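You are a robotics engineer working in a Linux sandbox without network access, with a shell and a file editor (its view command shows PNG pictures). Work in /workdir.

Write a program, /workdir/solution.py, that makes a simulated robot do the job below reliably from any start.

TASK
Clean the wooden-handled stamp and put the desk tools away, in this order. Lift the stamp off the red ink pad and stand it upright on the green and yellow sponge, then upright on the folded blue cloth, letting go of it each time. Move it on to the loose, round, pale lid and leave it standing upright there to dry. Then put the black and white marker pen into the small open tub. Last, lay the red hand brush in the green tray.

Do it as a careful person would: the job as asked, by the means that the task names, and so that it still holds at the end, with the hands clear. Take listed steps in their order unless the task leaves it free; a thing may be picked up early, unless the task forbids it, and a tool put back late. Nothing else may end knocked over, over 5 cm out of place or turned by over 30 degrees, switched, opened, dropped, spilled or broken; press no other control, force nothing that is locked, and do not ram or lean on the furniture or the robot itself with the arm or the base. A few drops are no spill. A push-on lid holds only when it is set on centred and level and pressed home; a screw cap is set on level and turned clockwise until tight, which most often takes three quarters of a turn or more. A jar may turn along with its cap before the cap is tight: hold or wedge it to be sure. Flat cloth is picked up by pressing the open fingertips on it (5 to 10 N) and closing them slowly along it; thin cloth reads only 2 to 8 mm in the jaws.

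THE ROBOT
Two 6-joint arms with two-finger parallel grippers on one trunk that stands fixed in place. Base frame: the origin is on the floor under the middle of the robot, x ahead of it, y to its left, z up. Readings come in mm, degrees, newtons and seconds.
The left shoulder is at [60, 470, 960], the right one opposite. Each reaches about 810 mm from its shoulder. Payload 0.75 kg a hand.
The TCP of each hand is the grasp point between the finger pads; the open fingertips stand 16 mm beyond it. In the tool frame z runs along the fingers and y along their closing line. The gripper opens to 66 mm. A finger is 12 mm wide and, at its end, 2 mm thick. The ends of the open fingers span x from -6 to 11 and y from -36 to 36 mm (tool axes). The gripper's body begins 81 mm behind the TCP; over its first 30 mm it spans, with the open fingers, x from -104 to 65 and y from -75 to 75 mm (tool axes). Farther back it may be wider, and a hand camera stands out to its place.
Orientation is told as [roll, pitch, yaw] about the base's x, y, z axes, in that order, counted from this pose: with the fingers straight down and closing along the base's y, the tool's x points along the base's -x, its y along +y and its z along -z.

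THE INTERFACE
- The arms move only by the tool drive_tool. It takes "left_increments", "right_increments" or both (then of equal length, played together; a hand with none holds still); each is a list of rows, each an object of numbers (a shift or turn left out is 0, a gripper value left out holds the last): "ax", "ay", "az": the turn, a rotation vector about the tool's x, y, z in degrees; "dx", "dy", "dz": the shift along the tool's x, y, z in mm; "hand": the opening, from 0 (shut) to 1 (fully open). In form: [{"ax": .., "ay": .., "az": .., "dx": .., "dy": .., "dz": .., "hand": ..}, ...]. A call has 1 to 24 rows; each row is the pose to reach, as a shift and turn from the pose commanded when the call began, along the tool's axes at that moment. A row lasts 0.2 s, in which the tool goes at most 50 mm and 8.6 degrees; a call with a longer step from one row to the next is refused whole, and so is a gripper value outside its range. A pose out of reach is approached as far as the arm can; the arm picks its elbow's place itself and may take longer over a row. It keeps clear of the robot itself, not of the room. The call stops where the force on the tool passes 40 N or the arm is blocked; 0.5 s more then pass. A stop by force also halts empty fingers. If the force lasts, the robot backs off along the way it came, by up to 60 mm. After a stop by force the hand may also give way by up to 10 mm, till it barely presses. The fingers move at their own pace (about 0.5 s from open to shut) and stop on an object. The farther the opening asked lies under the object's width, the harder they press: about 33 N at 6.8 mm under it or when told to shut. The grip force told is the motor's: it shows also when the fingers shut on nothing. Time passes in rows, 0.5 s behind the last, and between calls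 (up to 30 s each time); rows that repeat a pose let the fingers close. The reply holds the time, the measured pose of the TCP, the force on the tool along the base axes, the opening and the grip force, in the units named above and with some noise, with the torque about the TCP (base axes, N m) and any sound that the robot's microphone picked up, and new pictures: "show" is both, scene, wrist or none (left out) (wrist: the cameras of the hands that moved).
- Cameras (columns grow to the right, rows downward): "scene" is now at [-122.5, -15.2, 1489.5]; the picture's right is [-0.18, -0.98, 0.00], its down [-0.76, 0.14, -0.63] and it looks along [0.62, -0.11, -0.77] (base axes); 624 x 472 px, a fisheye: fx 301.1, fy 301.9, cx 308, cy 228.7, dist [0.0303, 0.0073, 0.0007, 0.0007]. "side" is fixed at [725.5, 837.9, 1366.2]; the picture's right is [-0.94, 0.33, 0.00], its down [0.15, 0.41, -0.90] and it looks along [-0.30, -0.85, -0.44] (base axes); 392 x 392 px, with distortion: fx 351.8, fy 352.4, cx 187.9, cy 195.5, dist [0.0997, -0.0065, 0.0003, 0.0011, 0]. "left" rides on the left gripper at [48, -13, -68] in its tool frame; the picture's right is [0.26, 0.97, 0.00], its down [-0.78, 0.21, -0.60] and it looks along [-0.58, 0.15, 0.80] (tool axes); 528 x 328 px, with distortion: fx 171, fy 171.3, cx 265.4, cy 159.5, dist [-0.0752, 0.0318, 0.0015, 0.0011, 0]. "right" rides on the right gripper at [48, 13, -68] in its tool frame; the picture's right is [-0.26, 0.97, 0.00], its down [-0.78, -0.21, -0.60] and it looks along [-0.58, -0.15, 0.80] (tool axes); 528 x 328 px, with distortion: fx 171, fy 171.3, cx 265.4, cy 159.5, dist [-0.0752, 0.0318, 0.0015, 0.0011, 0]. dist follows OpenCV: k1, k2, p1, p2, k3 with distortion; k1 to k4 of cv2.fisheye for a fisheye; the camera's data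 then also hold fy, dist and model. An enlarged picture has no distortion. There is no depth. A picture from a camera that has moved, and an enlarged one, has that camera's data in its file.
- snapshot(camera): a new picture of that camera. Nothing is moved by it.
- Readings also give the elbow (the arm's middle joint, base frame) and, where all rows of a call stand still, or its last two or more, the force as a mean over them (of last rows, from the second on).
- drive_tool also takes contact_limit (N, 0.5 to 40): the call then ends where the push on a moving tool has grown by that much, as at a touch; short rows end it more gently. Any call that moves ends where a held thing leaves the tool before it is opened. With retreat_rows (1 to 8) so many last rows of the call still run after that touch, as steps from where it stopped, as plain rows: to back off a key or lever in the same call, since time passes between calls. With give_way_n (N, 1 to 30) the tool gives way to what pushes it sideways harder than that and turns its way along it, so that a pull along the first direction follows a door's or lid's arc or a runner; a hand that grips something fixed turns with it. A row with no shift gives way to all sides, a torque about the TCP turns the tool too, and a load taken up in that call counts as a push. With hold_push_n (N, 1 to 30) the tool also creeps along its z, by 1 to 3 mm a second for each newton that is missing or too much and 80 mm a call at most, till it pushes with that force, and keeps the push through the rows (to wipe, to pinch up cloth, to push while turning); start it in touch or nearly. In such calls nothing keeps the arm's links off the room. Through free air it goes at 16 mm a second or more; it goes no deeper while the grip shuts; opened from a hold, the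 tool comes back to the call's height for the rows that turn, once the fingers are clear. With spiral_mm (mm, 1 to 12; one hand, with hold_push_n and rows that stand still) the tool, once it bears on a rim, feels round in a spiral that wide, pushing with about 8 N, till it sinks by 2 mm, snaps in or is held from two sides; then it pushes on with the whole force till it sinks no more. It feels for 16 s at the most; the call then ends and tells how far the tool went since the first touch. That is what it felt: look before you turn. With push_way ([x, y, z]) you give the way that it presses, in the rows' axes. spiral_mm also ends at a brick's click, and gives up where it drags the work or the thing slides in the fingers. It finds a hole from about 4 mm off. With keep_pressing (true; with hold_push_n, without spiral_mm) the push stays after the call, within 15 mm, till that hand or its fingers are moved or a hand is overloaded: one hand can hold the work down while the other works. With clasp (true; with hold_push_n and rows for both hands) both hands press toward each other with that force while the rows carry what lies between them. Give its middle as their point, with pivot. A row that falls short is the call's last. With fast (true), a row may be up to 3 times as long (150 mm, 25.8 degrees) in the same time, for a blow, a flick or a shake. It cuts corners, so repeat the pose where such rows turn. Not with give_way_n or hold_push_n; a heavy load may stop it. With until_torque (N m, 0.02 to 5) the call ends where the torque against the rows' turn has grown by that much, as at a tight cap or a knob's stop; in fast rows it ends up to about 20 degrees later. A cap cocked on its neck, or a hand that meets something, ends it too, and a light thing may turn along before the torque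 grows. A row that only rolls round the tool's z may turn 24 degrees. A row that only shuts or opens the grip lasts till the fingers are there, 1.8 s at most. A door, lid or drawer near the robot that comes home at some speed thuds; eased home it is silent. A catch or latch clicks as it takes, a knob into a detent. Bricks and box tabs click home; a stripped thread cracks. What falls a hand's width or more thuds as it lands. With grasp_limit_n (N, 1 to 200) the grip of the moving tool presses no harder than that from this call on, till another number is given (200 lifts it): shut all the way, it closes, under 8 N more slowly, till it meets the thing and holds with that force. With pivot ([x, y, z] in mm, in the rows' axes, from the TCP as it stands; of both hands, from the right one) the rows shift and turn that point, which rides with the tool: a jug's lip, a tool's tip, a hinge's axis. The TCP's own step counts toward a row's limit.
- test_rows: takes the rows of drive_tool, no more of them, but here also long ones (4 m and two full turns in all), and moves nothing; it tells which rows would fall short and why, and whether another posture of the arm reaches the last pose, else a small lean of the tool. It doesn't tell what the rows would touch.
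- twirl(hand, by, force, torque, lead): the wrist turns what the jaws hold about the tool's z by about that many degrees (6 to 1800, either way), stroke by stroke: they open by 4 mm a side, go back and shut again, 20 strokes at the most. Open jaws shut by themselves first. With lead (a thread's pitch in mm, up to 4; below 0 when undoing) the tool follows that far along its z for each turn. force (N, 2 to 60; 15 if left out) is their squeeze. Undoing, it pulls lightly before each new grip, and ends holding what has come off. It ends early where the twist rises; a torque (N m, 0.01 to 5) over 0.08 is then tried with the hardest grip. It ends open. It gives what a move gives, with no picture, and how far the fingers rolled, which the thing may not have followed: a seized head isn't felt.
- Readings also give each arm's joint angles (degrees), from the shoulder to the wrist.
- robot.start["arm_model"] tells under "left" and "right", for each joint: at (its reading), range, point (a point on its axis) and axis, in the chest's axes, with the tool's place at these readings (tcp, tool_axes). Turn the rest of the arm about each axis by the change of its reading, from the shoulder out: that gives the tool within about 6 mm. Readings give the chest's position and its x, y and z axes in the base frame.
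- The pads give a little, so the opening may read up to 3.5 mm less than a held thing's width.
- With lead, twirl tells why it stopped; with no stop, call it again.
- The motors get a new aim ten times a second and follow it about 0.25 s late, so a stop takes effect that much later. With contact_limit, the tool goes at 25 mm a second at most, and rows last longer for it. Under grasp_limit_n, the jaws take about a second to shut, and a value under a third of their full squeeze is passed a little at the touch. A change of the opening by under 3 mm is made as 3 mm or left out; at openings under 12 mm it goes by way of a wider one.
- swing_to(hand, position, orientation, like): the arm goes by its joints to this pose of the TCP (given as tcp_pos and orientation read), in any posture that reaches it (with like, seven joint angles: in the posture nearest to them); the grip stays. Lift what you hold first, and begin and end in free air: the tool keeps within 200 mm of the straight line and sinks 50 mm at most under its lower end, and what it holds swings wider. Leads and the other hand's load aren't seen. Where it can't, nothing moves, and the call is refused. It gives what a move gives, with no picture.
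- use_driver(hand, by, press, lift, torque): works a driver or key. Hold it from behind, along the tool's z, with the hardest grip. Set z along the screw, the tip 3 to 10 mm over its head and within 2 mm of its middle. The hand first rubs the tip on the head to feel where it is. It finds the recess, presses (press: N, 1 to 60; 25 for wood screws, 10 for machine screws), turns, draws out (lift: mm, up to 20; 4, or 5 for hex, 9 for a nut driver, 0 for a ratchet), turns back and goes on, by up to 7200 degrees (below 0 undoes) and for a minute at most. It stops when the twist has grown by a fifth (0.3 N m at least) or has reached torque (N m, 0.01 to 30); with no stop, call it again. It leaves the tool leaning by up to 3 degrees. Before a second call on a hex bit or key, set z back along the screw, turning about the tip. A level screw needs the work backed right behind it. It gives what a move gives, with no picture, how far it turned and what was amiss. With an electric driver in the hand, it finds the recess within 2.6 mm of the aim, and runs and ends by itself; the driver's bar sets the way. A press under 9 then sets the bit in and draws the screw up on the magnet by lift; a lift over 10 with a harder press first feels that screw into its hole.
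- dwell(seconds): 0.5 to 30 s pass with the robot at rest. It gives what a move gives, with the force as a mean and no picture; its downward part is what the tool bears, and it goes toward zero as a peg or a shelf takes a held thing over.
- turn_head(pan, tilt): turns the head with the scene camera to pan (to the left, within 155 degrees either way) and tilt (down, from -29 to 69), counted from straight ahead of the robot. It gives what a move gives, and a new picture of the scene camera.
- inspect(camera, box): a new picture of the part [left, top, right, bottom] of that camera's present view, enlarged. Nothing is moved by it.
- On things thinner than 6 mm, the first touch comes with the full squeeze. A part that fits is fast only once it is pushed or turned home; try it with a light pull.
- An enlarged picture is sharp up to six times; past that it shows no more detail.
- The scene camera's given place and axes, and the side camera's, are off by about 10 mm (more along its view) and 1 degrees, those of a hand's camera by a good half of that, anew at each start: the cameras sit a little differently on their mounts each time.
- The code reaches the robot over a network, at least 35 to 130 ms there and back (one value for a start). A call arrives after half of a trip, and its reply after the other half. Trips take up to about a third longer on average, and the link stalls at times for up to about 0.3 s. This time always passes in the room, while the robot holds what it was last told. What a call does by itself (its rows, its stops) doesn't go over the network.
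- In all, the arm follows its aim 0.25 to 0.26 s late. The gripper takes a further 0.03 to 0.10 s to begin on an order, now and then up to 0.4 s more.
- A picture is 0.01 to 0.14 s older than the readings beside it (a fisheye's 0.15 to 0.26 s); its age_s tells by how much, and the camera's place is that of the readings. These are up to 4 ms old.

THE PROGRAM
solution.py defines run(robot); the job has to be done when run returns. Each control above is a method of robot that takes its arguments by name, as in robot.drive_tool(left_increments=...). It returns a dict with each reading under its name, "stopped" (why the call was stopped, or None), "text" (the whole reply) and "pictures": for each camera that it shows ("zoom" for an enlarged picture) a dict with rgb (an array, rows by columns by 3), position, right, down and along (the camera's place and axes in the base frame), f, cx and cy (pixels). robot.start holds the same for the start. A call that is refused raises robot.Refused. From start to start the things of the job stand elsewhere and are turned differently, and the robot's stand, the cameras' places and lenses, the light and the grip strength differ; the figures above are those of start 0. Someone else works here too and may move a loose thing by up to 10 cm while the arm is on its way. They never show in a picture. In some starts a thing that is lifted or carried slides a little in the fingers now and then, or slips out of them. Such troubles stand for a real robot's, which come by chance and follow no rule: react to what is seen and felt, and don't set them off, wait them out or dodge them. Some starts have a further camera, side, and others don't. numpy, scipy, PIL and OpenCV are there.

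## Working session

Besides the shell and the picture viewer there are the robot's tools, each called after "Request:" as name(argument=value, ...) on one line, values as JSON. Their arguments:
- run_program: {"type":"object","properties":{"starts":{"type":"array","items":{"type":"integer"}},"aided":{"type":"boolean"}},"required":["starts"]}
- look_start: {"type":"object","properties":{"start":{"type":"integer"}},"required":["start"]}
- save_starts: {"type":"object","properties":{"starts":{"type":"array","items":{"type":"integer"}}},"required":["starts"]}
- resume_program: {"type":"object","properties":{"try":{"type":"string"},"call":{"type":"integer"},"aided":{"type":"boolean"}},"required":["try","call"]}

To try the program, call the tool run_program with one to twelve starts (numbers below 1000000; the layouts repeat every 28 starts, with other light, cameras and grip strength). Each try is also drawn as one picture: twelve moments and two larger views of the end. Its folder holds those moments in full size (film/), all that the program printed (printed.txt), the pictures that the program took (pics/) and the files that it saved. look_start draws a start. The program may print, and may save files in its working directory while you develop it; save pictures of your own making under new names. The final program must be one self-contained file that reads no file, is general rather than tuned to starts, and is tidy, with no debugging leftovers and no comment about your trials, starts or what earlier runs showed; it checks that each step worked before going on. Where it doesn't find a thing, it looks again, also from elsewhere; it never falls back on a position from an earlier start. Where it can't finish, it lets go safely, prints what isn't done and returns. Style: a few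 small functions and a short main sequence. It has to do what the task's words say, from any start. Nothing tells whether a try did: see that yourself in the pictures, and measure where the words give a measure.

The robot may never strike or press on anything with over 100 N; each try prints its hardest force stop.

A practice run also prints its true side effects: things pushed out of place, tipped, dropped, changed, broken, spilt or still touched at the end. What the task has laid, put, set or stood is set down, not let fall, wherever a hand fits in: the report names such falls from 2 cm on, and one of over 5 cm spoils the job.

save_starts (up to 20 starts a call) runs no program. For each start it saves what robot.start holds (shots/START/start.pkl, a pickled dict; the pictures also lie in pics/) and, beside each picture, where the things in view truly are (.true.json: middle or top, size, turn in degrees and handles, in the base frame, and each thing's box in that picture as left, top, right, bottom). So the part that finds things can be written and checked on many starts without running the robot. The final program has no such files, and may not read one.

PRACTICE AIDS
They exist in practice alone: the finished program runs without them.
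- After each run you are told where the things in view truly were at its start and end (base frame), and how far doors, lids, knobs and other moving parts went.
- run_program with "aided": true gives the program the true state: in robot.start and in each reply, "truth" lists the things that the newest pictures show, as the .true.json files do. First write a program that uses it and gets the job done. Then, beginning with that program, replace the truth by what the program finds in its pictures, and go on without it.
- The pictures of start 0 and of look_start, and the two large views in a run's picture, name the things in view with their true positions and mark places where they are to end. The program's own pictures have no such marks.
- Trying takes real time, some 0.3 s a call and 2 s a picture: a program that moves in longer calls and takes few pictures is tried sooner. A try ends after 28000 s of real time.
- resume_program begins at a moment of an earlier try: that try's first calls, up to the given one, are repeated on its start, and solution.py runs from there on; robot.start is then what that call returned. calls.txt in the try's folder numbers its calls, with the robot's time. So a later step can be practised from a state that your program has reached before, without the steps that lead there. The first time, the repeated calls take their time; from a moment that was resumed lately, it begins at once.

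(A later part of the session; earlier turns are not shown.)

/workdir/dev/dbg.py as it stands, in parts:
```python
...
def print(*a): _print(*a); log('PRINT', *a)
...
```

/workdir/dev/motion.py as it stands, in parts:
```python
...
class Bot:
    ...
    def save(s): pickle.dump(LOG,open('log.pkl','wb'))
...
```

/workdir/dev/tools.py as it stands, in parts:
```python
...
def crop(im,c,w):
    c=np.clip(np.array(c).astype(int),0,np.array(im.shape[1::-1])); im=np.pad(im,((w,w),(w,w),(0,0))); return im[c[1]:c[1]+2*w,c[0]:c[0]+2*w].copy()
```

Request:
run_program(starts=[318,319,320,321,322,323,324,325,326,327,338,392])

```text
start 318: the program ran to its end; ended at 235 s after 187 calls; force stops 0; side effects: none; picture: runs/048_start318/film.png
truly, at the start (base frame, mm): rubber stamp middle [324.0, 218.0, 913.0], turned -90.0 degrees; sponge middle [497.0, 274.0, 876.0]; folded cleaning cloth middle [510.0, 88.0, 870.0], turned 0.0 degrees; lid middle [340.0, 58.0, 865.0], turned -90.0 degrees; marker pen middle [271.0, -113.0, 869.0], turned 102.0 degrees; tub top [437.0, -82.0, 864.0], turned 179.0 degrees; hand brush middle [330.0, -281.0, 899.0], turned -90.0 degrees; display tray top [461.0, -329.0, 864.0], turned 87.0 degrees; small bowl cover tub middle [437.0, -82.0, 894.0], turned 179.0 degrees; ink pad middle [360.0, 218.0, 868.0], turned -90.0 degrees; display tray middle [461.0, -329.0, 880.0], turned 87.0 degrees
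truly, at the end (base frame, mm): rubber stamp middle [345.0, 56.0, 908.0], turned -104.0 degrees; sponge middle [498.0, 277.0, 876.0]; folded cleaning cloth middle [510.0, 88.0, 870.0], turned 0.0 degrees; lid middle [340.0, 57.0, 865.0], turned -90.0 degrees; marker pen middle [446.0, -65.0, 918.0], turned 78.0 degrees; tub top [438.0, -80.0, 864.0], turned 179.0 degrees; hand brush middle [474.0, -321.0, 903.0], turned -92.0 degrees; display tray top [461.0, -329.0, 864.0], turned 87.0 degrees; delivery note middle [470.0, 418.0, 860.0], turned -90.0 degrees; empty label core middle [580.0, 398.0, 891.0], turned -90.0 degrees; kitchen scale middle [605.0, 593.0, 869.0], turned 0.0 degrees; ink pad middle [361.0, 223.0, 868.0], turned -91.0 degrees
truly, parts that move: kitchen scale tare button slides from 0 (shut) to 2 (open) mm: -0 at the start, -0 to -0 on the way, -0 at the end; top bench drawer slides from 0 (shut) to 400 (open) mm: 0 at the start, 0 to 0 on the way, 0 at the end; front carton flap turns from 0 (shut) to 150 (open) degrees: 128 at the start, 128 to 128 on the way, 128 at the end; clear key slides from 0 (shut) to 4 (open) mm: -0 at the start, -0 to -0 on the way, -0 at the end; left carton flap turns from 0 (shut) to 150 (open) degrees: 108 at the start, 108 to 108 on the way, 108 at the end; print key slides from 0 (shut) to 4 (open) mm: -0 at the start, -0 to -0 on the way, -0 at the end; right carton flap turns from 0 (shut) to 150 (open) degrees: 112 at the start, 112 to 112 on the way, 112 at the end; left cupboard door turns from 0 (shut) to 105 (open) degrees: 0 at the start, 0 to 0 on the way, 0 at the end
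The stamp is on the sponge.
The stamp is on the cloth.
The stamp is on the lid.
The pen is in the tub.
The brush is in the tray.
Done.

start 319: the program ran to its end; ended at 239 s after 178 calls; force stops 0; side effects: none; picture: runs/048_start319/film.png
truly, at the start (base frame, mm): rubber stamp middle [274.0, 214.0, 913.0], turned -90.0 degrees; sponge middle [434.0, 297.0, 876.0]; folded cleaning cloth middle [502.0, 88.0, 870.0], turned 179.0 degrees; lid middle [290.0, 54.0, 865.0], turned -90.0 degrees; marker pen middle [263.0, -48.0, 869.0], turned -152.0 degrees; tub top [407.0, -94.0, 864.0], turned 122.0 degrees; hand brush middle [243.0, -412.0, 899.0], turned 94.0 degrees; display tray top [474.0, -363.0, 864.0], turned -74.0 degrees; small bowl cover tub middle [407.0, -94.0, 894.0], turned 122.0 degrees; ink pad middle [310.0, 214.0, 868.0], turned -90.0 degrees; display tray middle [474.0, -363.0, 880.0], turned -74.0 degrees; delivery note middle [420.0, 414.0, 860.0], turned -90.0 degrees; front carton flap middle [694.0, 205.0, 1007.0], turned to 128.0 degrees (shut 0.0, open 150.0)
truly, at the end (base frame, mm): rubber stamp middle [290.0, 52.0, 908.0], turned -101.0 degrees; sponge middle [433.0, 297.0, 876.0]; folded cleaning cloth middle [502.0, 88.0, 870.0], turned 179.0 degrees; lid middle [290.0, 53.0, 865.0], turned -90.0 degrees; marker pen middle [413.0, -75.0, 918.0], turned 77.0 degrees; tub top [409.0, -91.0, 864.0], turned 122.0 degrees; hand brush middle [483.0, -375.0, 903.0], turned 106.0 degrees; display tray top [474.0, -363.0, 864.0], turned -75.0 degrees; delivery note middle [420.0, 414.0, 860.0], turned -90.0 degrees; empty label core middle [530.0, 394.0, 891.0], turned -90.0 degrees; kitchen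 scale middle [555.0, 589.0, 869.0], turned 0.0 degrees; ink pad middle [309.0, 215.0, 868.0], turned -90.0 degrees
truly, parts that move: front carton flap turns from 0 (shut) to 150 (open) degrees: 128 at the start, 128 to 128 on the way, 128 at the end; top bench drawer slides from 0 (shut) to 400 (open) mm: 0 at the start, 0 to 0 on the way, 0 at the end; kitchen scale tare button slides from 0 (shut) to 2 (open) mm: -0 at the start, -0 to -0 on the way, -0 at the end; clear key slides from 0 (shut) to 4 (open) mm: -0 at the start, -0 to -0 on the way, -0 at the end; left carton flap turns from 0 (shut) to 150 (open) degrees: 108 at the start, 108 to 108 on the way, 108 at the end; print key slides from 0 (shut) to 4 (open) mm: -0 at the start, -0 to -0 on the way, -0 at the end; right carton flap turns from 0 (shut) to 150 (open) degrees: 112 at the start, 112 to 112 on the way, 112 at the end; right cupboard door turns from 0 (shut) to 105 (open) degrees: 0 at the start, 0 to 0 on the way, 0 at the end
The stamp is on the sponge.
The stamp is on the cloth.
The stamp is on the lid.
The pen is in the tub.
The brush is in the tray.
Done.

start 320: the program ran to its end; ended at 246 s after 191 calls; force stops 0; side effects: none; picture: runs/048_start320/film.png
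truly, at the start (base frame, mm): rubber stamp middle [324.0, 218.0, 913.0], turned -90.0 degrees; sponge middle [599.0, 272.0, 876.0]; folded cleaning cloth middle [611.0, 83.0, 870.0], turned 113.0 degrees; lid middle [340.0, 58.0, 865.0], turned -90.0 degrees; marker pen middle [303.0, -62.0, 869.0], turned -133.0 degrees; tub top [525.0, -87.0, 864.0], turned 108.0 degrees; hand brush middle [281.0, -412.0, 899.0], turned 87.0 degrees; display tray top [479.0, -429.0, 864.0], turned -96.0 degrees; ink pad middle [360.0, 218.0, 868.0], turned -90.0 degrees; small bowl cover tub middle [525.0, -87.0, 894.0], turned 108.0 degrees; display tray middle [479.0, -429.0, 880.0], turned -96.0 degrees
truly, at the end (base frame, mm): rubber stamp middle [342.0, 53.0, 908.0], turned -99.0 degrees; sponge middle [599.0, 272.0, 876.0]; folded cleaning cloth middle [610.0, 84.0, 870.0], turned 113.0 degrees; lid middle [341.0, 57.0, 865.0], turned -90.0 degrees; marker pen middle [531.0, -69.0, 918.0], turned 75.0 degrees; tub top [526.0, -84.0, 864.0], turned 108.0 degrees; hand brush middle [489.0, -449.0, 903.0], turned 89.0 degrees; display tray top [479.0, -429.0, 864.0], turned -96.0 degrees; delivery note middle [470.0, 418.0, 860.0], turned -90.0 degrees; empty label core middle [580.0, 398.0, 891.0], turned -90.0 degrees; kitchen scale middle [605.0, 593.0, 869.0], turned 0.0 degrees; ink pad middle [360.0, 220.0, 868.0], turned -91.0 degrees
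truly, parts that move: kitchen scale tare button slides from 0 (shut) to 2 (open) mm: -0 at the start, -0 to -0 on the way, -0 at the end; top bench drawer slides from 0 (shut) to 400 (open) mm: 0 at the start, 0 to 0 on the way, 0 at the end; front carton flap turns from 0 (shut) to 150 (open) degrees: 128 at the start, 128 to 128 on the way, 128 at the end; left carton flap turns from 0 (shut) to 150 (open) degrees: 108 at the start, 108 to 108 on the way, 108 at the end; clear key slides from 0 (shut) to 4 (open) mm: -0 at the start, -0 to -0 on the way, -0 at the end; station power switch turns from -12 (shut) to 12 (open) degrees: 12 at the start, 12 to 12 on the way, 12 at the end; print key slides from 0 (shut) to 4 (open) mm: -0 at the start, -0 to -0 on the way, -0 at the end; right carton flap turns from 0 (shut) to 150 (open) degrees: 112 at the start, 112 to 112 on the way, 112 at the end
The stamp is on the sponge.
The stamp is on the cloth.
The stamp is on the lid.
The pen is in the tub.
The brush is in the tray.
Done.

start 321: the program ran to its end; ended at 241 s after 176 calls; force stops 0; side effects: none; picture: runs/048_start321/film.png
truly, at the start (base frame, mm): rubber stamp middle [274.0, 18.0, 913.0], turned -90.0 degrees; sponge middle [456.0, 88.0, 876.0]; folded cleaning cloth middle [518.0, -79.0, 870.0], turned -90.0 degrees; lid middle [290.0, -142.0, 865.0], turned -90.0 degrees; marker pen middle [239.0, -289.0, 869.0], turned 51.0 degrees; tub top [491.0, -252.0, 864.0], turned 139.0 degrees; hand brush middle [260.0, -550.0, 899.0], turned 73.0 degrees; display tray top [437.0, -531.0, 864.0], turned 95.0 degrees; small bowl cover tub middle [491.0, -252.0, 894.0], turned 139.0 degrees; kitchen scale middle [555.0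, 393.0, 869.0], turned 0.0 degrees; delivery note middle [420.0, 218.0, 860.0], turned -90.0 degrees; display tray middle [437.0, -531.0, 880.0], turned 95.0 degrees; ink pad middle [310.0, 18.0, 868.0], turned -90.0 degrees; empty label core middle [530.0, 198.0, 891.0], turned -90.0 degrees
truly, at the end (base frame, mm): rubber stamp middle [295.0, -139.0, 908.0], turned -60.0 degrees; sponge middle [456.0, 88.0, 876.0]; folded cleaning cloth middle [519.0, -80.0, 870.0], turned -90.0 degrees; lid middle [291.0, -141.0, 865.0], turned -90.0 degrees; marker pen middle [506.0, -237.0, 918.0], turned 55.0 degrees; tub top [493.0, -248.0, 864.0], turned 138.0 degrees; hand brush middle [453.0, -552.0, 903.0], turned 97.0 degrees; display tray top [437.0, -531.0, 864.0], turned 95.0 degrees; kitchen scale middle [555.0, 393.0, 869.0], turned 0.0 degrees
truly, parts that move: top bench drawer slides from 0 (shut) to 400 (open) mm: 0 at the start, 0 to 0 on the way, 0 at the end; kitchen scale tare button slides from 0 (shut) to 2 (open) mm: -0 at the start, -0 to -0 on the way, -0 at the end; front carton flap turns from 0 (shut) to 150 (open) degrees: 128 at the start, 128 to 128 on the way, 128 at the end; clear key slides from 0 (shut) to 4 (open) mm: -0 at the start, -0 to -0 on the way, -0 at the end; left carton flap turns from 0 (shut) to 150 (open) degrees: 108 at the start, 108 to 108 on the way, 108 at the end; right carton flap turns from 0 (shut) to 150 (open) degrees: 112 at the start, 112 to 112 on the way, 112 at the end; right cupboard door turns from 0 (shut) to 105 (open) degrees: 0 at the start, 0 to 0 on the way, 0 at the end; left cupboard door turns from 0 (shut) to 105 (open) degrees: 0 at the start, 0 to 0 on the way, 0 at the end
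The stamp is on the sponge.
The stamp is on the cloth.
The stamp is on the lid.
The pen is in the tub.
The brush is in the tray.
Done.

start 322: the program ran to its end; ended at 241 s after 181 calls; force stops 0; side effects: none; picture: runs/048_start322/film.png
truly, at the start (base frame, mm): rubber stamp middle [274.0, 84.0, 913.0], turned -90.0 degrees; sponge middle [547.0, 128.0, 876.0]; folded cleaning cloth middle [460.0, -46.0, 870.0], turned 0.0 degrees; lid middle [290.0, -76.0, 865.0], turned -90.0 degrees; marker pen middle [224.0, -227.0, 869.0], turned 87.0 degrees; tub top [415.0, -211.0, 864.0], turned -97.0 degrees; hand brush middle [255.0, -545.0, 899.0], turned 89.0 degrees; display tray top [443.0, -504.0, 864.0], turned 75.0 degrees; small bowl cover tub middle [415.0, -211.0, 894.0], turned -97.0 degrees; delivery note middle [420.0, 284.0, 860.0], turned -90.0 degrees; kitchen scale middle [555.0, 459.0, 869.0], turned 0.0 degrees; display tray middle [443.0, -504.0, 880.0], turned 75.0 degrees; empty label core middle [530.0, 264.0, 891.0], turned -90.0 degrees; kitchen scale tare button middle [610.0, 373.0, 879.0], slid to -0.0 (shut 0.0, open 2.0)
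truly, at the end (base frame, mm): rubber stamp middle [293.0, -74.0, 908.0], turned -74.0 degrees; sponge middle [547.0, 128.0, 876.0]; folded cleaning cloth middle [461.0, -48.0, 870.0], turned 0.0 degrees; lid middle [291.0, -75.0, 865.0], turned -90.0 degrees; marker pen middle [428.0, -197.0, 918.0], turned 55.0 degrees; tub top [417.0, -209.0, 864.0], turned -97.0 degrees; hand brush middle [446.0, -523.0, 903.0], turned 72.0 degrees; display tray top [443.0, -504.0, 864.0], turned 75.0 degrees; kitchen scale middle [555.0, 459.0, 869.0], turned 0.0 degrees; delivery note middle [420.0, 284.0, 860.0], turned -90.0 degrees; empty label core middle [530.0, 264.0, 891.0], turned -90.0 degrees
truly, parts that move: kitchen scale tare button slides from 0 (shut) to 2 (open) mm: -0 at the start, -0 to -0 on the way, -0 at the end; top bench drawer slides from 0 (shut) to 400 (open) mm: 0 at the start, 0 to 0 on the way, 0 at the end; front carton flap turns from 0 (shut) to 150 (open) degrees: 128 at the start, 128 to 128 on the way, 128 at the end; clear key slides from 0 (shut) to 4 (open) mm: -0 at the start, -0 to -0 on the way, -0 at the end; left carton flap turns from 0 (shut) to 150 (open) degrees: 108 at the start, 108 to 108 on the way, 108 at the end; print key slides from 0 (shut) to 4 (open) mm: -0 at the start, -0 to -0 on the way, -0 at the end; station power switch turns from -12 (shut) to 12 (open) degrees: 12 at the start, 12 to 12 on the way, 12 at the end; right carton flap turns from 0 (shut) to 150 (open) degrees: 112 at the start, 112 to 112 on the way, 112 at the end
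The stamp is on the sponge.
The stamp is on the cloth.
The stamp is on the lid.
The pen is in the tub.
The brush is in the tray.
Done.

start 323: the program ran to its end; ended at 232 s after 176 calls; force stops 0; side effects: none; picture: runs/048_start323/film.png
truly, at the start (base frame, mm): rubber stamp middle [274.0, 124.0, 913.0], turned -90.0 degrees; sponge middle [517.0, 177.0, 876.0]; folded cleaning cloth middle [460.0, -6.0, 870.0], turned 0.0 degrees; lid middle [290.0, -36.0, 865.0], turned -90.0 degrees; marker pen middle [270.0, -206.0, 869.0], turned -90.0 degrees; tub top [492.0, -232.0, 864.0], turned 103.0 degrees; hand brush middle [280.0, -375.0, 899.0], turned -90.0 degrees; display tray top [436.0, -533.0, 864.0], turned 102.0 degrees; kitchen scale middle [555.0, 499.0, 869.0], turned 0.0 degrees; delivery note middle [420.0, 324.0, 860.0], turned -90.0 degrees; empty label core middle [530.0, 304.0, 891.0], turned -90.0 degrees; small bowl cover tub middle [492.0, -232.0, 894.0], turned 103.0 degrees; print key middle [693.0, 412.0, 901.0], slid to -0.0 (shut 0.0, open 4.0); display tray middle [436.0, -533.0, 880.0], turned 102.0 degrees; clear key middle [693.0, 354.0, 901.0], slid to -0.0 (shut 0.0, open 4.0); station power switch middle [733.0, 381.0, 901.0], turned to 12.0 degrees (shut -12.0, open 12.0)
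truly, at the end (base frame, mm): rubber stamp middle [292.0, -34.0, 908.0], turned -69.0 degrees; sponge middle [517.0, 177.0, 876.0]; folded cleaning cloth middle [460.0, -7.0, 870.0], turned 0.0 degrees; lid middle [291.0, -34.0, 865.0], turned -90.0 degrees; marker pen middle [500.0, -215.0, 917.0], turned -130.0 degrees; tub top [493.0, -232.0, 864.0], turned 103.0 degrees; hand brush middle [441.0, -524.0, 903.0], turned -75.0 degrees; display tray top [436.0, -533.0, 864.0], turned 102.0 degrees; kitchen scale middle [555.0, 499.0, 869.0], turned 0.0 degrees; delivery note middle [420.0, 324.0, 860.0], turned -90.0 degrees; empty label core middle [530.0, 304.0, 891.0], turned -90.0 degrees
truly, parts that move: print key slides from 0 (shut) to 4 (open) mm: -0 at the start, -0 to -0 on the way, -0 at the end; clear key slides from 0 (shut) to 4 (open) mm: -0 at the start, -0 to -0 on the way, -0 at the end; station power switch turns from -12 (shut) to 12 (open) degrees: 12 at the start, 12 to 12 on the way, 12 at the end; kitchen scale tare button slides from 0 (shut) to 2 (open) mm: -0 at the start, -0 to -0 on the way, -0 at the end; top bench drawer slides from 0 (shut) to 400 (open) mm: 0 at the start, 0 to 0 on the way, 0 at the end; front carton flap turns from 0 (shut) to 150 (open) degrees: 128 at the start, 128 to 128 on the way, 128 at the end; left carton flap turns from 0 (shut) to 150 (open) degrees: 108 at the start, 108 to 108 on the way, 108 at the end; right carton flap turns from 0 (shut) to 150 (open) degrees: 112 at the start, 112 to 112 on the way, 112 at the end
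The stamp is on the sponge.
The stamp is on the cloth.
The stamp is on the lid.
The pen is in the tub.
The brush is in the tray.
Done.

start 324: the program ran to its end; ended at 236 s after 174 calls; force stops 0; side effects: none; picture: runs/048_start324/film.png
truly, at the start (base frame, mm): rubber stamp middle [274.0, 183.0, 913.0], turned -90.0 degrees; sponge middle [499.0, 223.0, 876.0]; folded cleaning cloth middle [528.0, 52.0, 870.0], turned -174.0 degrees; lid middle [290.0, 23.0, 865.0], turned -90.0 degrees; marker pen middle [247.0, -99.0, 869.0], turned 148.0 degrees; tub top [448.0, -136.0, 864.0], turned 45.0 degrees; hand brush middle [236.0, -432.0, 899.0], turned 94.0 degrees; display tray top [439.0, -400.0, 864.0], turned -92.0 degrees; small bowl cover tub middle [448.0, -136.0, 894.0], turned 45.0 degrees; ink pad middle [310.0, 183.0, 868.0], turned -90.0 degrees; display tray middle [439.0, -400.0, 880.0], turned -92.0 degrees; front carton flap middle [694.0, 55.0, 1007.0], turned to 128.0 degrees (shut 0.0, open 150.0); delivery note middle [420.0, 383.0, 860.0], turned -90.0 degrees
truly, at the end (base frame, mm): rubber stamp middle [294.0, 21.0, 908.0], turned -98.0 degrees; sponge middle [499.0, 223.0, 876.0]; folded cleaning cloth middle [529.0, 51.0, 870.0], turned -174.0 degrees; lid middle [291.0, 21.0, 865.0], turned -90.0 degrees; marker pen middle [459.0, -118.0, 918.0], turned 70.0 degrees; hand brush middle [445.0, -415.0, 903.0], turned 88.0 degrees; display tray top [439.0, -400.0, 864.0], turned -92.0 degrees; delivery note middle [420.0, 383.0, 860.0], turned -90.0 degrees; kitchen scale middle [555.0, 558.0, 869.0], turned 0.0 degrees; empty label core middle [530.0, 363.0, 891.0], turned -90.0 degrees
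truly, parts that move: front carton flap turns from 0 (shut) to 150 (open) degrees: 128 at the start, 128 to 128 on the way, 128 at the end; kitchen scale tare button slides from 0 (shut) to 2 (open) mm: -0 at the start, -0 to -0 on the way, -0 at the end; top bench drawer slides from 0 (shut) to 400 (open) mm: 0 at the start, 0 to 0 on the way, 0 at the end; clear key slides from 0 (shut) to 4 (open) mm: -0 at the start, -0 to -0 on the way, -0 at the end; print key slides from 0 (shut) to 4 (open) mm: -0 at the start, -0 to -0 on the way, -0 at the end; left carton flap turns from 0 (shut) to 150 (open) degrees: 108 at the start, 108 to 108 on the way, 108 at the end; station power switch turns from -12 (shut) to 12 (open) degrees: 12 at the start, 12 to 12 on the way, 12 at the end; right carton flap turns from 0 (shut) to 150 (open) degrees: 112 at the start, 112 to 112 on the way, 112 at the end
The stamp is on the sponge.
The stamp is on the cloth.
The stamp is on the lid.
The pen is in the tub.
The brush is in the tray.
Done.

start 325: the program ran to its end; ended at 252 s after 190 calls; force stops 0; side effects: none; picture: runs/048_start325/film.png
truly, at the start (base frame, mm): rubber stamp middle [274.0, 85.0, 913.0], turned -90.0 degrees; sponge middle [522.0, 183.0, 876.0]; folded cleaning cloth middle [545.0, -59.0, 870.0], turned -50.0 degrees; lid middle [290.0, -75.0, 865.0], turned -90.0 degrees; marker pen middle [291.0, -246.0, 869.0], turned 50.0 degrees; tub top [452.0, -239.0, 864.0], turned -9.0 degrees; hand brush middle [264.0, -472.0, 899.0], turned -116.0 degrees; display tray top [450.0, -475.0, 864.0], turned -90.0 degrees; small bowl cover tub middle [452.0, -239.0, 894.0], turned -9.0 degrees; delivery note middle [420.0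, 285.0, 860.0], turned -90.0 degrees; kitchen scale middle [555.0, 460.0, 869.0], turned 0.0 degrees; display tray middle [450.0, -475.0, 880.0], turned -90.0 degrees; empty label core middle [530.0, 265.0, 891.0], turned -90.0 degrees
truly, at the end (base frame, mm): rubber stamp middle [293.0, -74.0, 908.0], turned -57.0 degrees; sponge middle [518.0, 185.0, 876.0]; folded cleaning cloth middle [546.0, -61.0, 870.0], turned -50.0 degrees; lid middle [291.0, -73.0, 865.0], turned -90.0 degrees; marker pen middle [464.0, -226.0, 918.0], turned 55.0 degrees; tub top [453.0, -238.0, 864.0], turned -10.0 degrees; hand brush middle [461.0, -467.0, 903.0], turned -87.0 degrees; display tray top [450.0, -475.0, 864.0], turned -90.0 degrees; kitchen scale middle [555.0, 460.0, 869.0], turned 0.0 degrees; delivery note middle [420.0, 285.0, 860.0], turned -90.0 degrees; empty label core middle [530.0, 265.0, 891.0], turned -90.0 degrees
truly, parts that move: kitchen scale tare button slides from 0 (shut) to 2 (open) mm: -0 at the start, -0 to -0 on the way, -0 at the end; top bench drawer slides from 0 (shut) to 400 (open) mm: 0 at the start, 0 to 0 on the way, 0 at the end; front carton flap turns from 0 (shut) to 150 (open) degrees: 128 at the start, 128 to 128 on the way, 128 at the end; clear key slides from 0 (shut) to 4 (open) mm: -0 at the start, -0 to -0 on the way, -0 at the end; left carton flap turns from 0 (shut) to 150 (open) degrees: 108 at the start, 108 to 108 on the way, 108 at the end; print key slides from 0 (shut) to 4 (open) mm: -0 at the start, -0 to -0 on the way, -0 at the end; station power switch turns from -12 (shut) to 12 (open) degrees: 12 at the start, 12 to 12 on the way, 12 at the end; right carton flap turns from 0 (shut) to 150 (open) degrees: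 112 at the start, 112 to 112 on the way, 112 at the end
The stamp is on the sponge.
The stamp is on the cloth.
The stamp is on the lid.
The pen is in the tub.
The brush is in the tray.
Done.

start 326: the program ran to its end; ended at 327 s after 227 calls; force stops 0; side effects: none; picture: runs/048_start326/film.png
truly, at the start (base frame, mm): rubber stamp middle [274.0, 38.0, 913.0], turned -90.0 degrees; sponge middle [462.0, 107.0, 876.0]; folded cleaning cloth middle [537.0, -86.0, 870.0], turned -71.0 degrees; lid middle [290.0, -122.0, 865.0], turned -90.0 degrees; marker pen middle [270.0, -292.0, 869.0], turned -90.0 degrees; tub top [486.0, -271.0, 864.0], turned 144.0 degrees; hand brush middle [232.0, -593.0, 899.0], turned -91.0 degrees; display tray top [380.0, -569.0, 864.0], turned -95.0 degrees; kitchen scale middle [555.0, 413.0, 869.0], turned 0.0 degrees; delivery note middle [420.0, 238.0, 860.0], turned -90.0 degrees; display tray middle [380.0, -569.0, 880.0], turned -95.0 degrees; small bowl cover tub middle [486.0, -271.0, 894.0], turned 144.0 degrees; empty label core middle [530.0, 218.0, 891.0], turned -90.0 degrees
truly, at the end (base frame, mm): rubber stamp middle [292.0, -127.0, 908.0], turned -73.0 degrees; sponge middle [460.0, 106.0, 876.0]; folded cleaning cloth middle [538.0, -86.0, 870.0], turned -71.0 degrees; lid middle [289.0, -125.0, 865.0], turned -90.0 degrees; marker pen middle [499.0, -255.0, 918.0], turned 54.0 degrees; tub top [488.0, -268.0, 864.0], turned 143.0 degrees; hand brush middle [397.0, -572.0, 903.0], turned -94.0 degrees; display tray top [380.0, -569.0, 864.0], turned -95.0 degrees; kitchen scale middle [555.0, 413.0, 869.0], turned 0.0 degrees; delivery note middle [420.0, 238.0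, 860.0], turned -90.0 degrees
truly, parts that move: top bench drawer slides from 0 (shut) to 400 (open) mm: 0 at the start, 0 to 0 on the way, 0 at the end; front carton flap turns from 0 (shut) to 150 (open) degrees: 128 at the start, 128 to 128 on the way, 128 at the end; clear key slides from 0 (shut) to 4 (open) mm: -0 at the start, -0 to -0 on the way, -0 at the end; left carton flap turns from 0 (shut) to 150 (open) degrees: 108 at the start, 108 to 108 on the way, 108 at the end; kitchen scale tare button slides from 0 (shut) to 2 (open) mm: -0 at the start, -0 to -0 on the way, -0 at the end; print key slides from 0 (shut) to 4 (open) mm: -0 at the start, -0 to -0 on the way, -0 at the end; right carton flap turns from 0 (shut) to 150 (open) degrees: 112 at the start, 112 to 112 on the way, 112 at the end; right cupboard door turns from 0 (shut) to 105 (open) degrees: 0 at the start, 0 to 0 on the way, 0 at the end
The stamp is on the sponge.
The stamp is on the cloth.
The stamp is on the lid.
The pen is in the tub.
The brush is in the tray.
Done.

start 327: the program ran to its end; ended at 232 s after 178 calls; force stops 0; side effects: none; picture: runs/048_start327/film.png
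truly, at the start (base frame, mm): rubber stamp middle [274.0, 191.0, 913.0], turned -90.0 degrees; sponge middle [521.0, 241.0, 876.0]; folded cleaning cloth middle [460.0, 61.0, 870.0], turned 0.0 degrees; lid middle [290.0, 31.0, 865.0], turned -90.0 degrees; marker pen middle [270.0, -139.0, 869.0], turned -90.0 degrees; tub top [447.0, -119.0, 864.0], turned -116.0 degrees; hand brush middle [280.0, -368.0, 899.0], turned 76.0 degrees; display tray top [485.0, -398.0, 864.0], turned 89.0 degrees; ink pad middle [310.0, 191.0, 868.0], turned -90.0 degrees; small bowl cover tub middle [447.0, -119.0, 894.0], turned -116.0 degrees; display tray middle [485.0, -398.0, 880.0], turned 89.0 degrees; delivery note middle [420.0, 391.0, 860.0], turned -90.0 degrees; front carton flap middle [694.0, 55.0, 1007.0], turned to 128.0 degrees (shut 0.0, open 150.0); empty label core middle [530.0, 371.0, 891.0], turned -90.0 degrees
truly, at the end (base frame, mm): rubber stamp middle [293.0, 29.0, 908.0], turned -102.0 degrees; sponge middle [521.0, 242.0, 876.0]; folded cleaning cloth middle [461.0, 62.0, 870.0], turned 0.0 degrees; lid middle [291.0, 28.0, 865.0], turned -90.0 degrees; marker pen middle [455.0, -99.0, 918.0], turned -105.0 degrees; tub top [448.0, -114.0, 864.0], turned -116.0 degrees; hand brush middle [493.0, -415.0, 903.0], turned 89.0 degrees; display tray top [485.0, -398.0, 864.0], turned 89.0 degrees; delivery note middle [420.0, 391.0, 860.0], turned -90.0 degrees; kitchen scale middle [555.0, 566.0, 869.0], turned 0.0 degrees; empty label core middle [530.0, 371.0, 891.0], turned -90.0 degrees
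truly, parts that move: front carton flap turns from 0 (shut) to 150 (open) degrees: 128 at the start, 128 to 128 on the way, 128 at the end; kitchen scale tare button slides from 0 (shut) to 2 (open) mm: -0 at the start, -0 to -0 on the way, -0 at the end; top bench drawer slides from 0 (shut) to 400 (open) mm: 0 at the start, 0 to 0 on the way, 0 at the end; clear key slides from 0 (shut) to 4 (open) mm: -0 at the start, -0 to -0 on the way, -0 at the end; print key slides from 0 (shut) to 4 (open) mm: -0 at the start, -0 to -0 on the way, -0 at the end; left carton flap turns from 0 (shut) to 150 (open) degrees: 108 at the start, 108 to 108 on the way, 108 at the end; station power switch turns from -12 (shut) to 12 (open) degrees: 12 at the start, 12 to 12 on the way, 12 at the end; left cupboard door turns from 0 (shut) to 105 (open) degrees: 0 at the start, 0 to 0 on the way, 0 at the end
The stamp is on the sponge.
The stamp is on the cloth.
The stamp is on the lid.
The pen is in the tub.
The brush is in the tray.
Done.

start 338: the program ran to its end; ended at 244 s after 179 calls; force stops 0; side effects: none; picture: runs/048_start338/film.png
truly, at the start (base frame, mm): rubber stamp middle [274.0, 88.0, 913.0], turned -90.0 degrees; sponge middle [521.0, 146.0, 876.0]; folded cleaning cloth middle [548.0, -30.0, 870.0], turned 97.0 degrees; lid middle [290.0, -72.0, 865.0], turned -90.0 degrees; marker pen middle [219.0, -340.0, 869.0], turned -91.0 degrees; tub top [440.0, -272.0, 864.0], turned -80.0 degrees; hand brush middle [280.0, -411.0, 899.0], turned -90.0 degrees; display tray top [418.0, -567.0, 864.0], turned 84.0 degrees; small bowl cover tub middle [440.0, -272.0, 894.0], turned -80.0 degrees; kitchen scale middle [555.0,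 463.0, 869.0], turned 0.0 degrees; display tray middle [418.0, -567.0, 880.0], turned 84.0 degrees; delivery note middle [420.0, 288.0, 860.0], turned -90.0 degrees; empty label core middle [530.0, 268.0, 891.0], turned -90.0 degrees; kitchen scale tare button middle [610.0, 377.0, 879.0], slid to -0.0 (shut 0.0, open 2.0); print key middle [693.0, 362.0, 901.0], slid to -0.0 (shut 0.0, open 4.0); clear key middle [693.0, 304.0, 901.0], slid to -0.0 (shut 0.0, open 4.0)
truly, at the end (base frame, mm): rubber stamp middle [297.0, -72.0, 908.0], turned -59.0 degrees; sponge middle [521.0, 146.0, 876.0]; folded cleaning cloth middle [549.0, -33.0, 870.0], turned 98.0 degrees; lid middle [291.0, -71.0, 865.0], turned -90.0 degrees; marker pen middle [450.0, -259.0, 918.0], turned 56.0 degrees; tub top [441.0, -272.0, 864.0], turned -80.0 degrees; hand brush middle [430.0, -562.0, 903.0], turned -97.0 degrees; display tray top [418.0, -567.0, 864.0], turned 84.0 degrees; kitchen scale middle [555.0, 463.0, 869.0], turned 0.0 degrees; delivery note middle [420.0, 288.0, 860.0], turned -90.0 degrees
truly, parts that move: kitchen scale tare button slides from 0 (shut) to 2 (open) mm: -0 at the start, -0 to -0 on the way, -0 at the end; print key slides from 0 (shut) to 4 (open) mm: -0 at the start, -0 to -0 on the way, -0 at the end; clear key slides from 0 (shut) to 4 (open) mm: -0 at the start, -0 to -0 on the way, -0 at the end; top bench drawer slides from 0 (shut) to 400 (open) mm: 0 at the start, 0 to 0 on the way, 0 at the end; front carton flap turns from 0 (shut) to 150 (open) degrees: 128 at the start, 128 to 128 on the way, 128 at the end; left carton flap turns from 0 (shut) to 150 (open) degrees: 108 at the start, 108 to 108 on the way, 108 at the end; station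 power switch turns from -12 (shut) to 12 (open) degrees: 12 at the start, 12 to 12 on the way, 12 at the end; right carton flap turns from 0 (shut) to 150 (open) degrees: 112 at the start, 112 to 112 on the way, 112 at the end
The stamp is on the sponge.
The stamp is on the cloth.
The stamp is on the lid.
The pen is in the tub.
The brush is in the tray.
Done.

start 392: the program ran to its end; ended at 236 s after 193 calls; force stops 0; side effects: none; picture: runs/048_start392/film.png
truly, at the start (base frame, mm): rubber stamp middle [424.0, 299.0, 913.0], turned -90.0 degrees; sponge middle [625.0, 342.0, 876.0]; folded cleaning cloth middle [732.0, 168.0, 870.0], turned -83.0 degrees; lid middle [440.0, 139.0, 865.0], turned -90.0 degrees; marker pen middle [421.0, 17.0, 869.0], turned -161.0 degrees; tub top [557.0, 36.0, 864.0], turned -102.0 degrees; hand brush middle [459.0, -280.0, 899.0], turned -99.0 degrees; display tray top [639.0, -253.0, 864.0], turned -94.0 degrees; ink pad middle [460.0, 299.0, 868.0], turned -90.0 degrees; small bowl cover tub middle [557.0, 36.0, 894.0], turned -102.0 degrees
truly, at the end (base frame, mm): rubber stamp middle [443.0, 134.0, 908.0], turned -109.0 degrees; sponge middle [625.0, 342.0, 876.0]; folded cleaning cloth middle [731.0, 168.0, 870.0], turned -83.0 degrees; lid middle [441.0, 140.0, 865.0], turned -90.0 degrees; marker pen middle [568.0, 18.0, 919.0], turned -69.0 degrees; tub top [558.0, 31.0, 864.0], turned -102.0 degrees; hand brush middle [615.0, -241.0, 903.0], turned -93.0 degrees; display tray top [639.0, -253.0, 864.0], turned -94.0 degrees; delivery note middle [570.0, 499.0, 860.0], turned -90.0 degrees; ink pad middle [459.0, 299.0, 868.0], turned -90.0 degrees
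truly, parts that move: top bench drawer slides from 0 (shut) to 400 (open) mm: 0 at the start, 0 to 0 on the way, 0 at the end; front carton flap turns from 0 (shut) to 150 (open) degrees: 128 at the start, 128 to 128 on the way, 128 at the end; kitchen scale tare button slides from 0 (shut) to 2 (open) mm: -0 at the start, -0 to -0 on the way, -0 at the end; clear key slides from 0 (shut) to 4 (open) mm: -0 at the start, -0 to -0 on the way, -0 at the end; left carton flap turns from 0 (shut) to 150 (open) degrees: 108 at the start, 108 to 108 on the way, 108 at the end; right carton flap turns from 0 (shut) to 150 (open) degrees: 112 at the start, 112 to 112 on the way, 112 at the end; back carton flap turns from 0 (shut) to 150 (open) degrees: 102 at the start, 102 to 102 on the way, 102 at the end; right cupboard door turns from 0 (shut) to 105 (open) degrees: 0 at the start, 0 to 0 on the way, 0 at the end
The stamp is on the sponge.
The stamp is on the cloth.
The stamp is on the lid.
The pen is in the tub.
The brush is in the tray.
Done.
```

```bash
cd /workdir; python3 - <<'E'
# for each try: the first scene close-up after each of the first releases (found by the truth-free picture order)
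import glob, os, json, numpy as np
from PIL import Image, ImageDraw
import importlib.util
spec=importlib.util.spec_from_file_location('S','solution.py'); S=importlib.util.module_from_spec(spec); spec.loader.exec_module(S)
im=Image.new('RGB',(1440,3*240))
for n,d in enumerate(sorted(glob.glob('runs/048_start*'))):
    ids=sorted(int(os.path.basename(f)[:3]) for f in glob.glob(d+'/pics/*_zoom.png')); groups=[]
    for i in ids:
        if groups and i==groups[-1][-1]+1: groups[-1].append(i)
        else: groups.append([i])
    groups=[g for g in groups if len(g)>=2 and g[0]>20]
    if '326' in d: print(groups)
    for k,g in enumerate(groups[:2]):
        t=Image.open(f'{d}/pics/{g[0]:03d}_zoom.png').convert('RGB'); w,h=t.size
        t=t.crop((int(w*.29),int(h*.17),int(w*.71),int(h*.73))).resize((178,238)); ImageDraw.Draw(t).text((2,2),f'{d[-3:]} #{g[0]}',fill=(255,255,0))
        im.paste(t,(n%4*360+k*180,n//4*240))
im.save('m.png')
E
```

```text
[[44, 45, 46, 47], [93, 94], [98, 99, 100], [168, 169, 170], [174, 175, 176, 177], [218, 219, 220, 221], [254, 255, 256, 257], [259, 260, 261, 262]]
```

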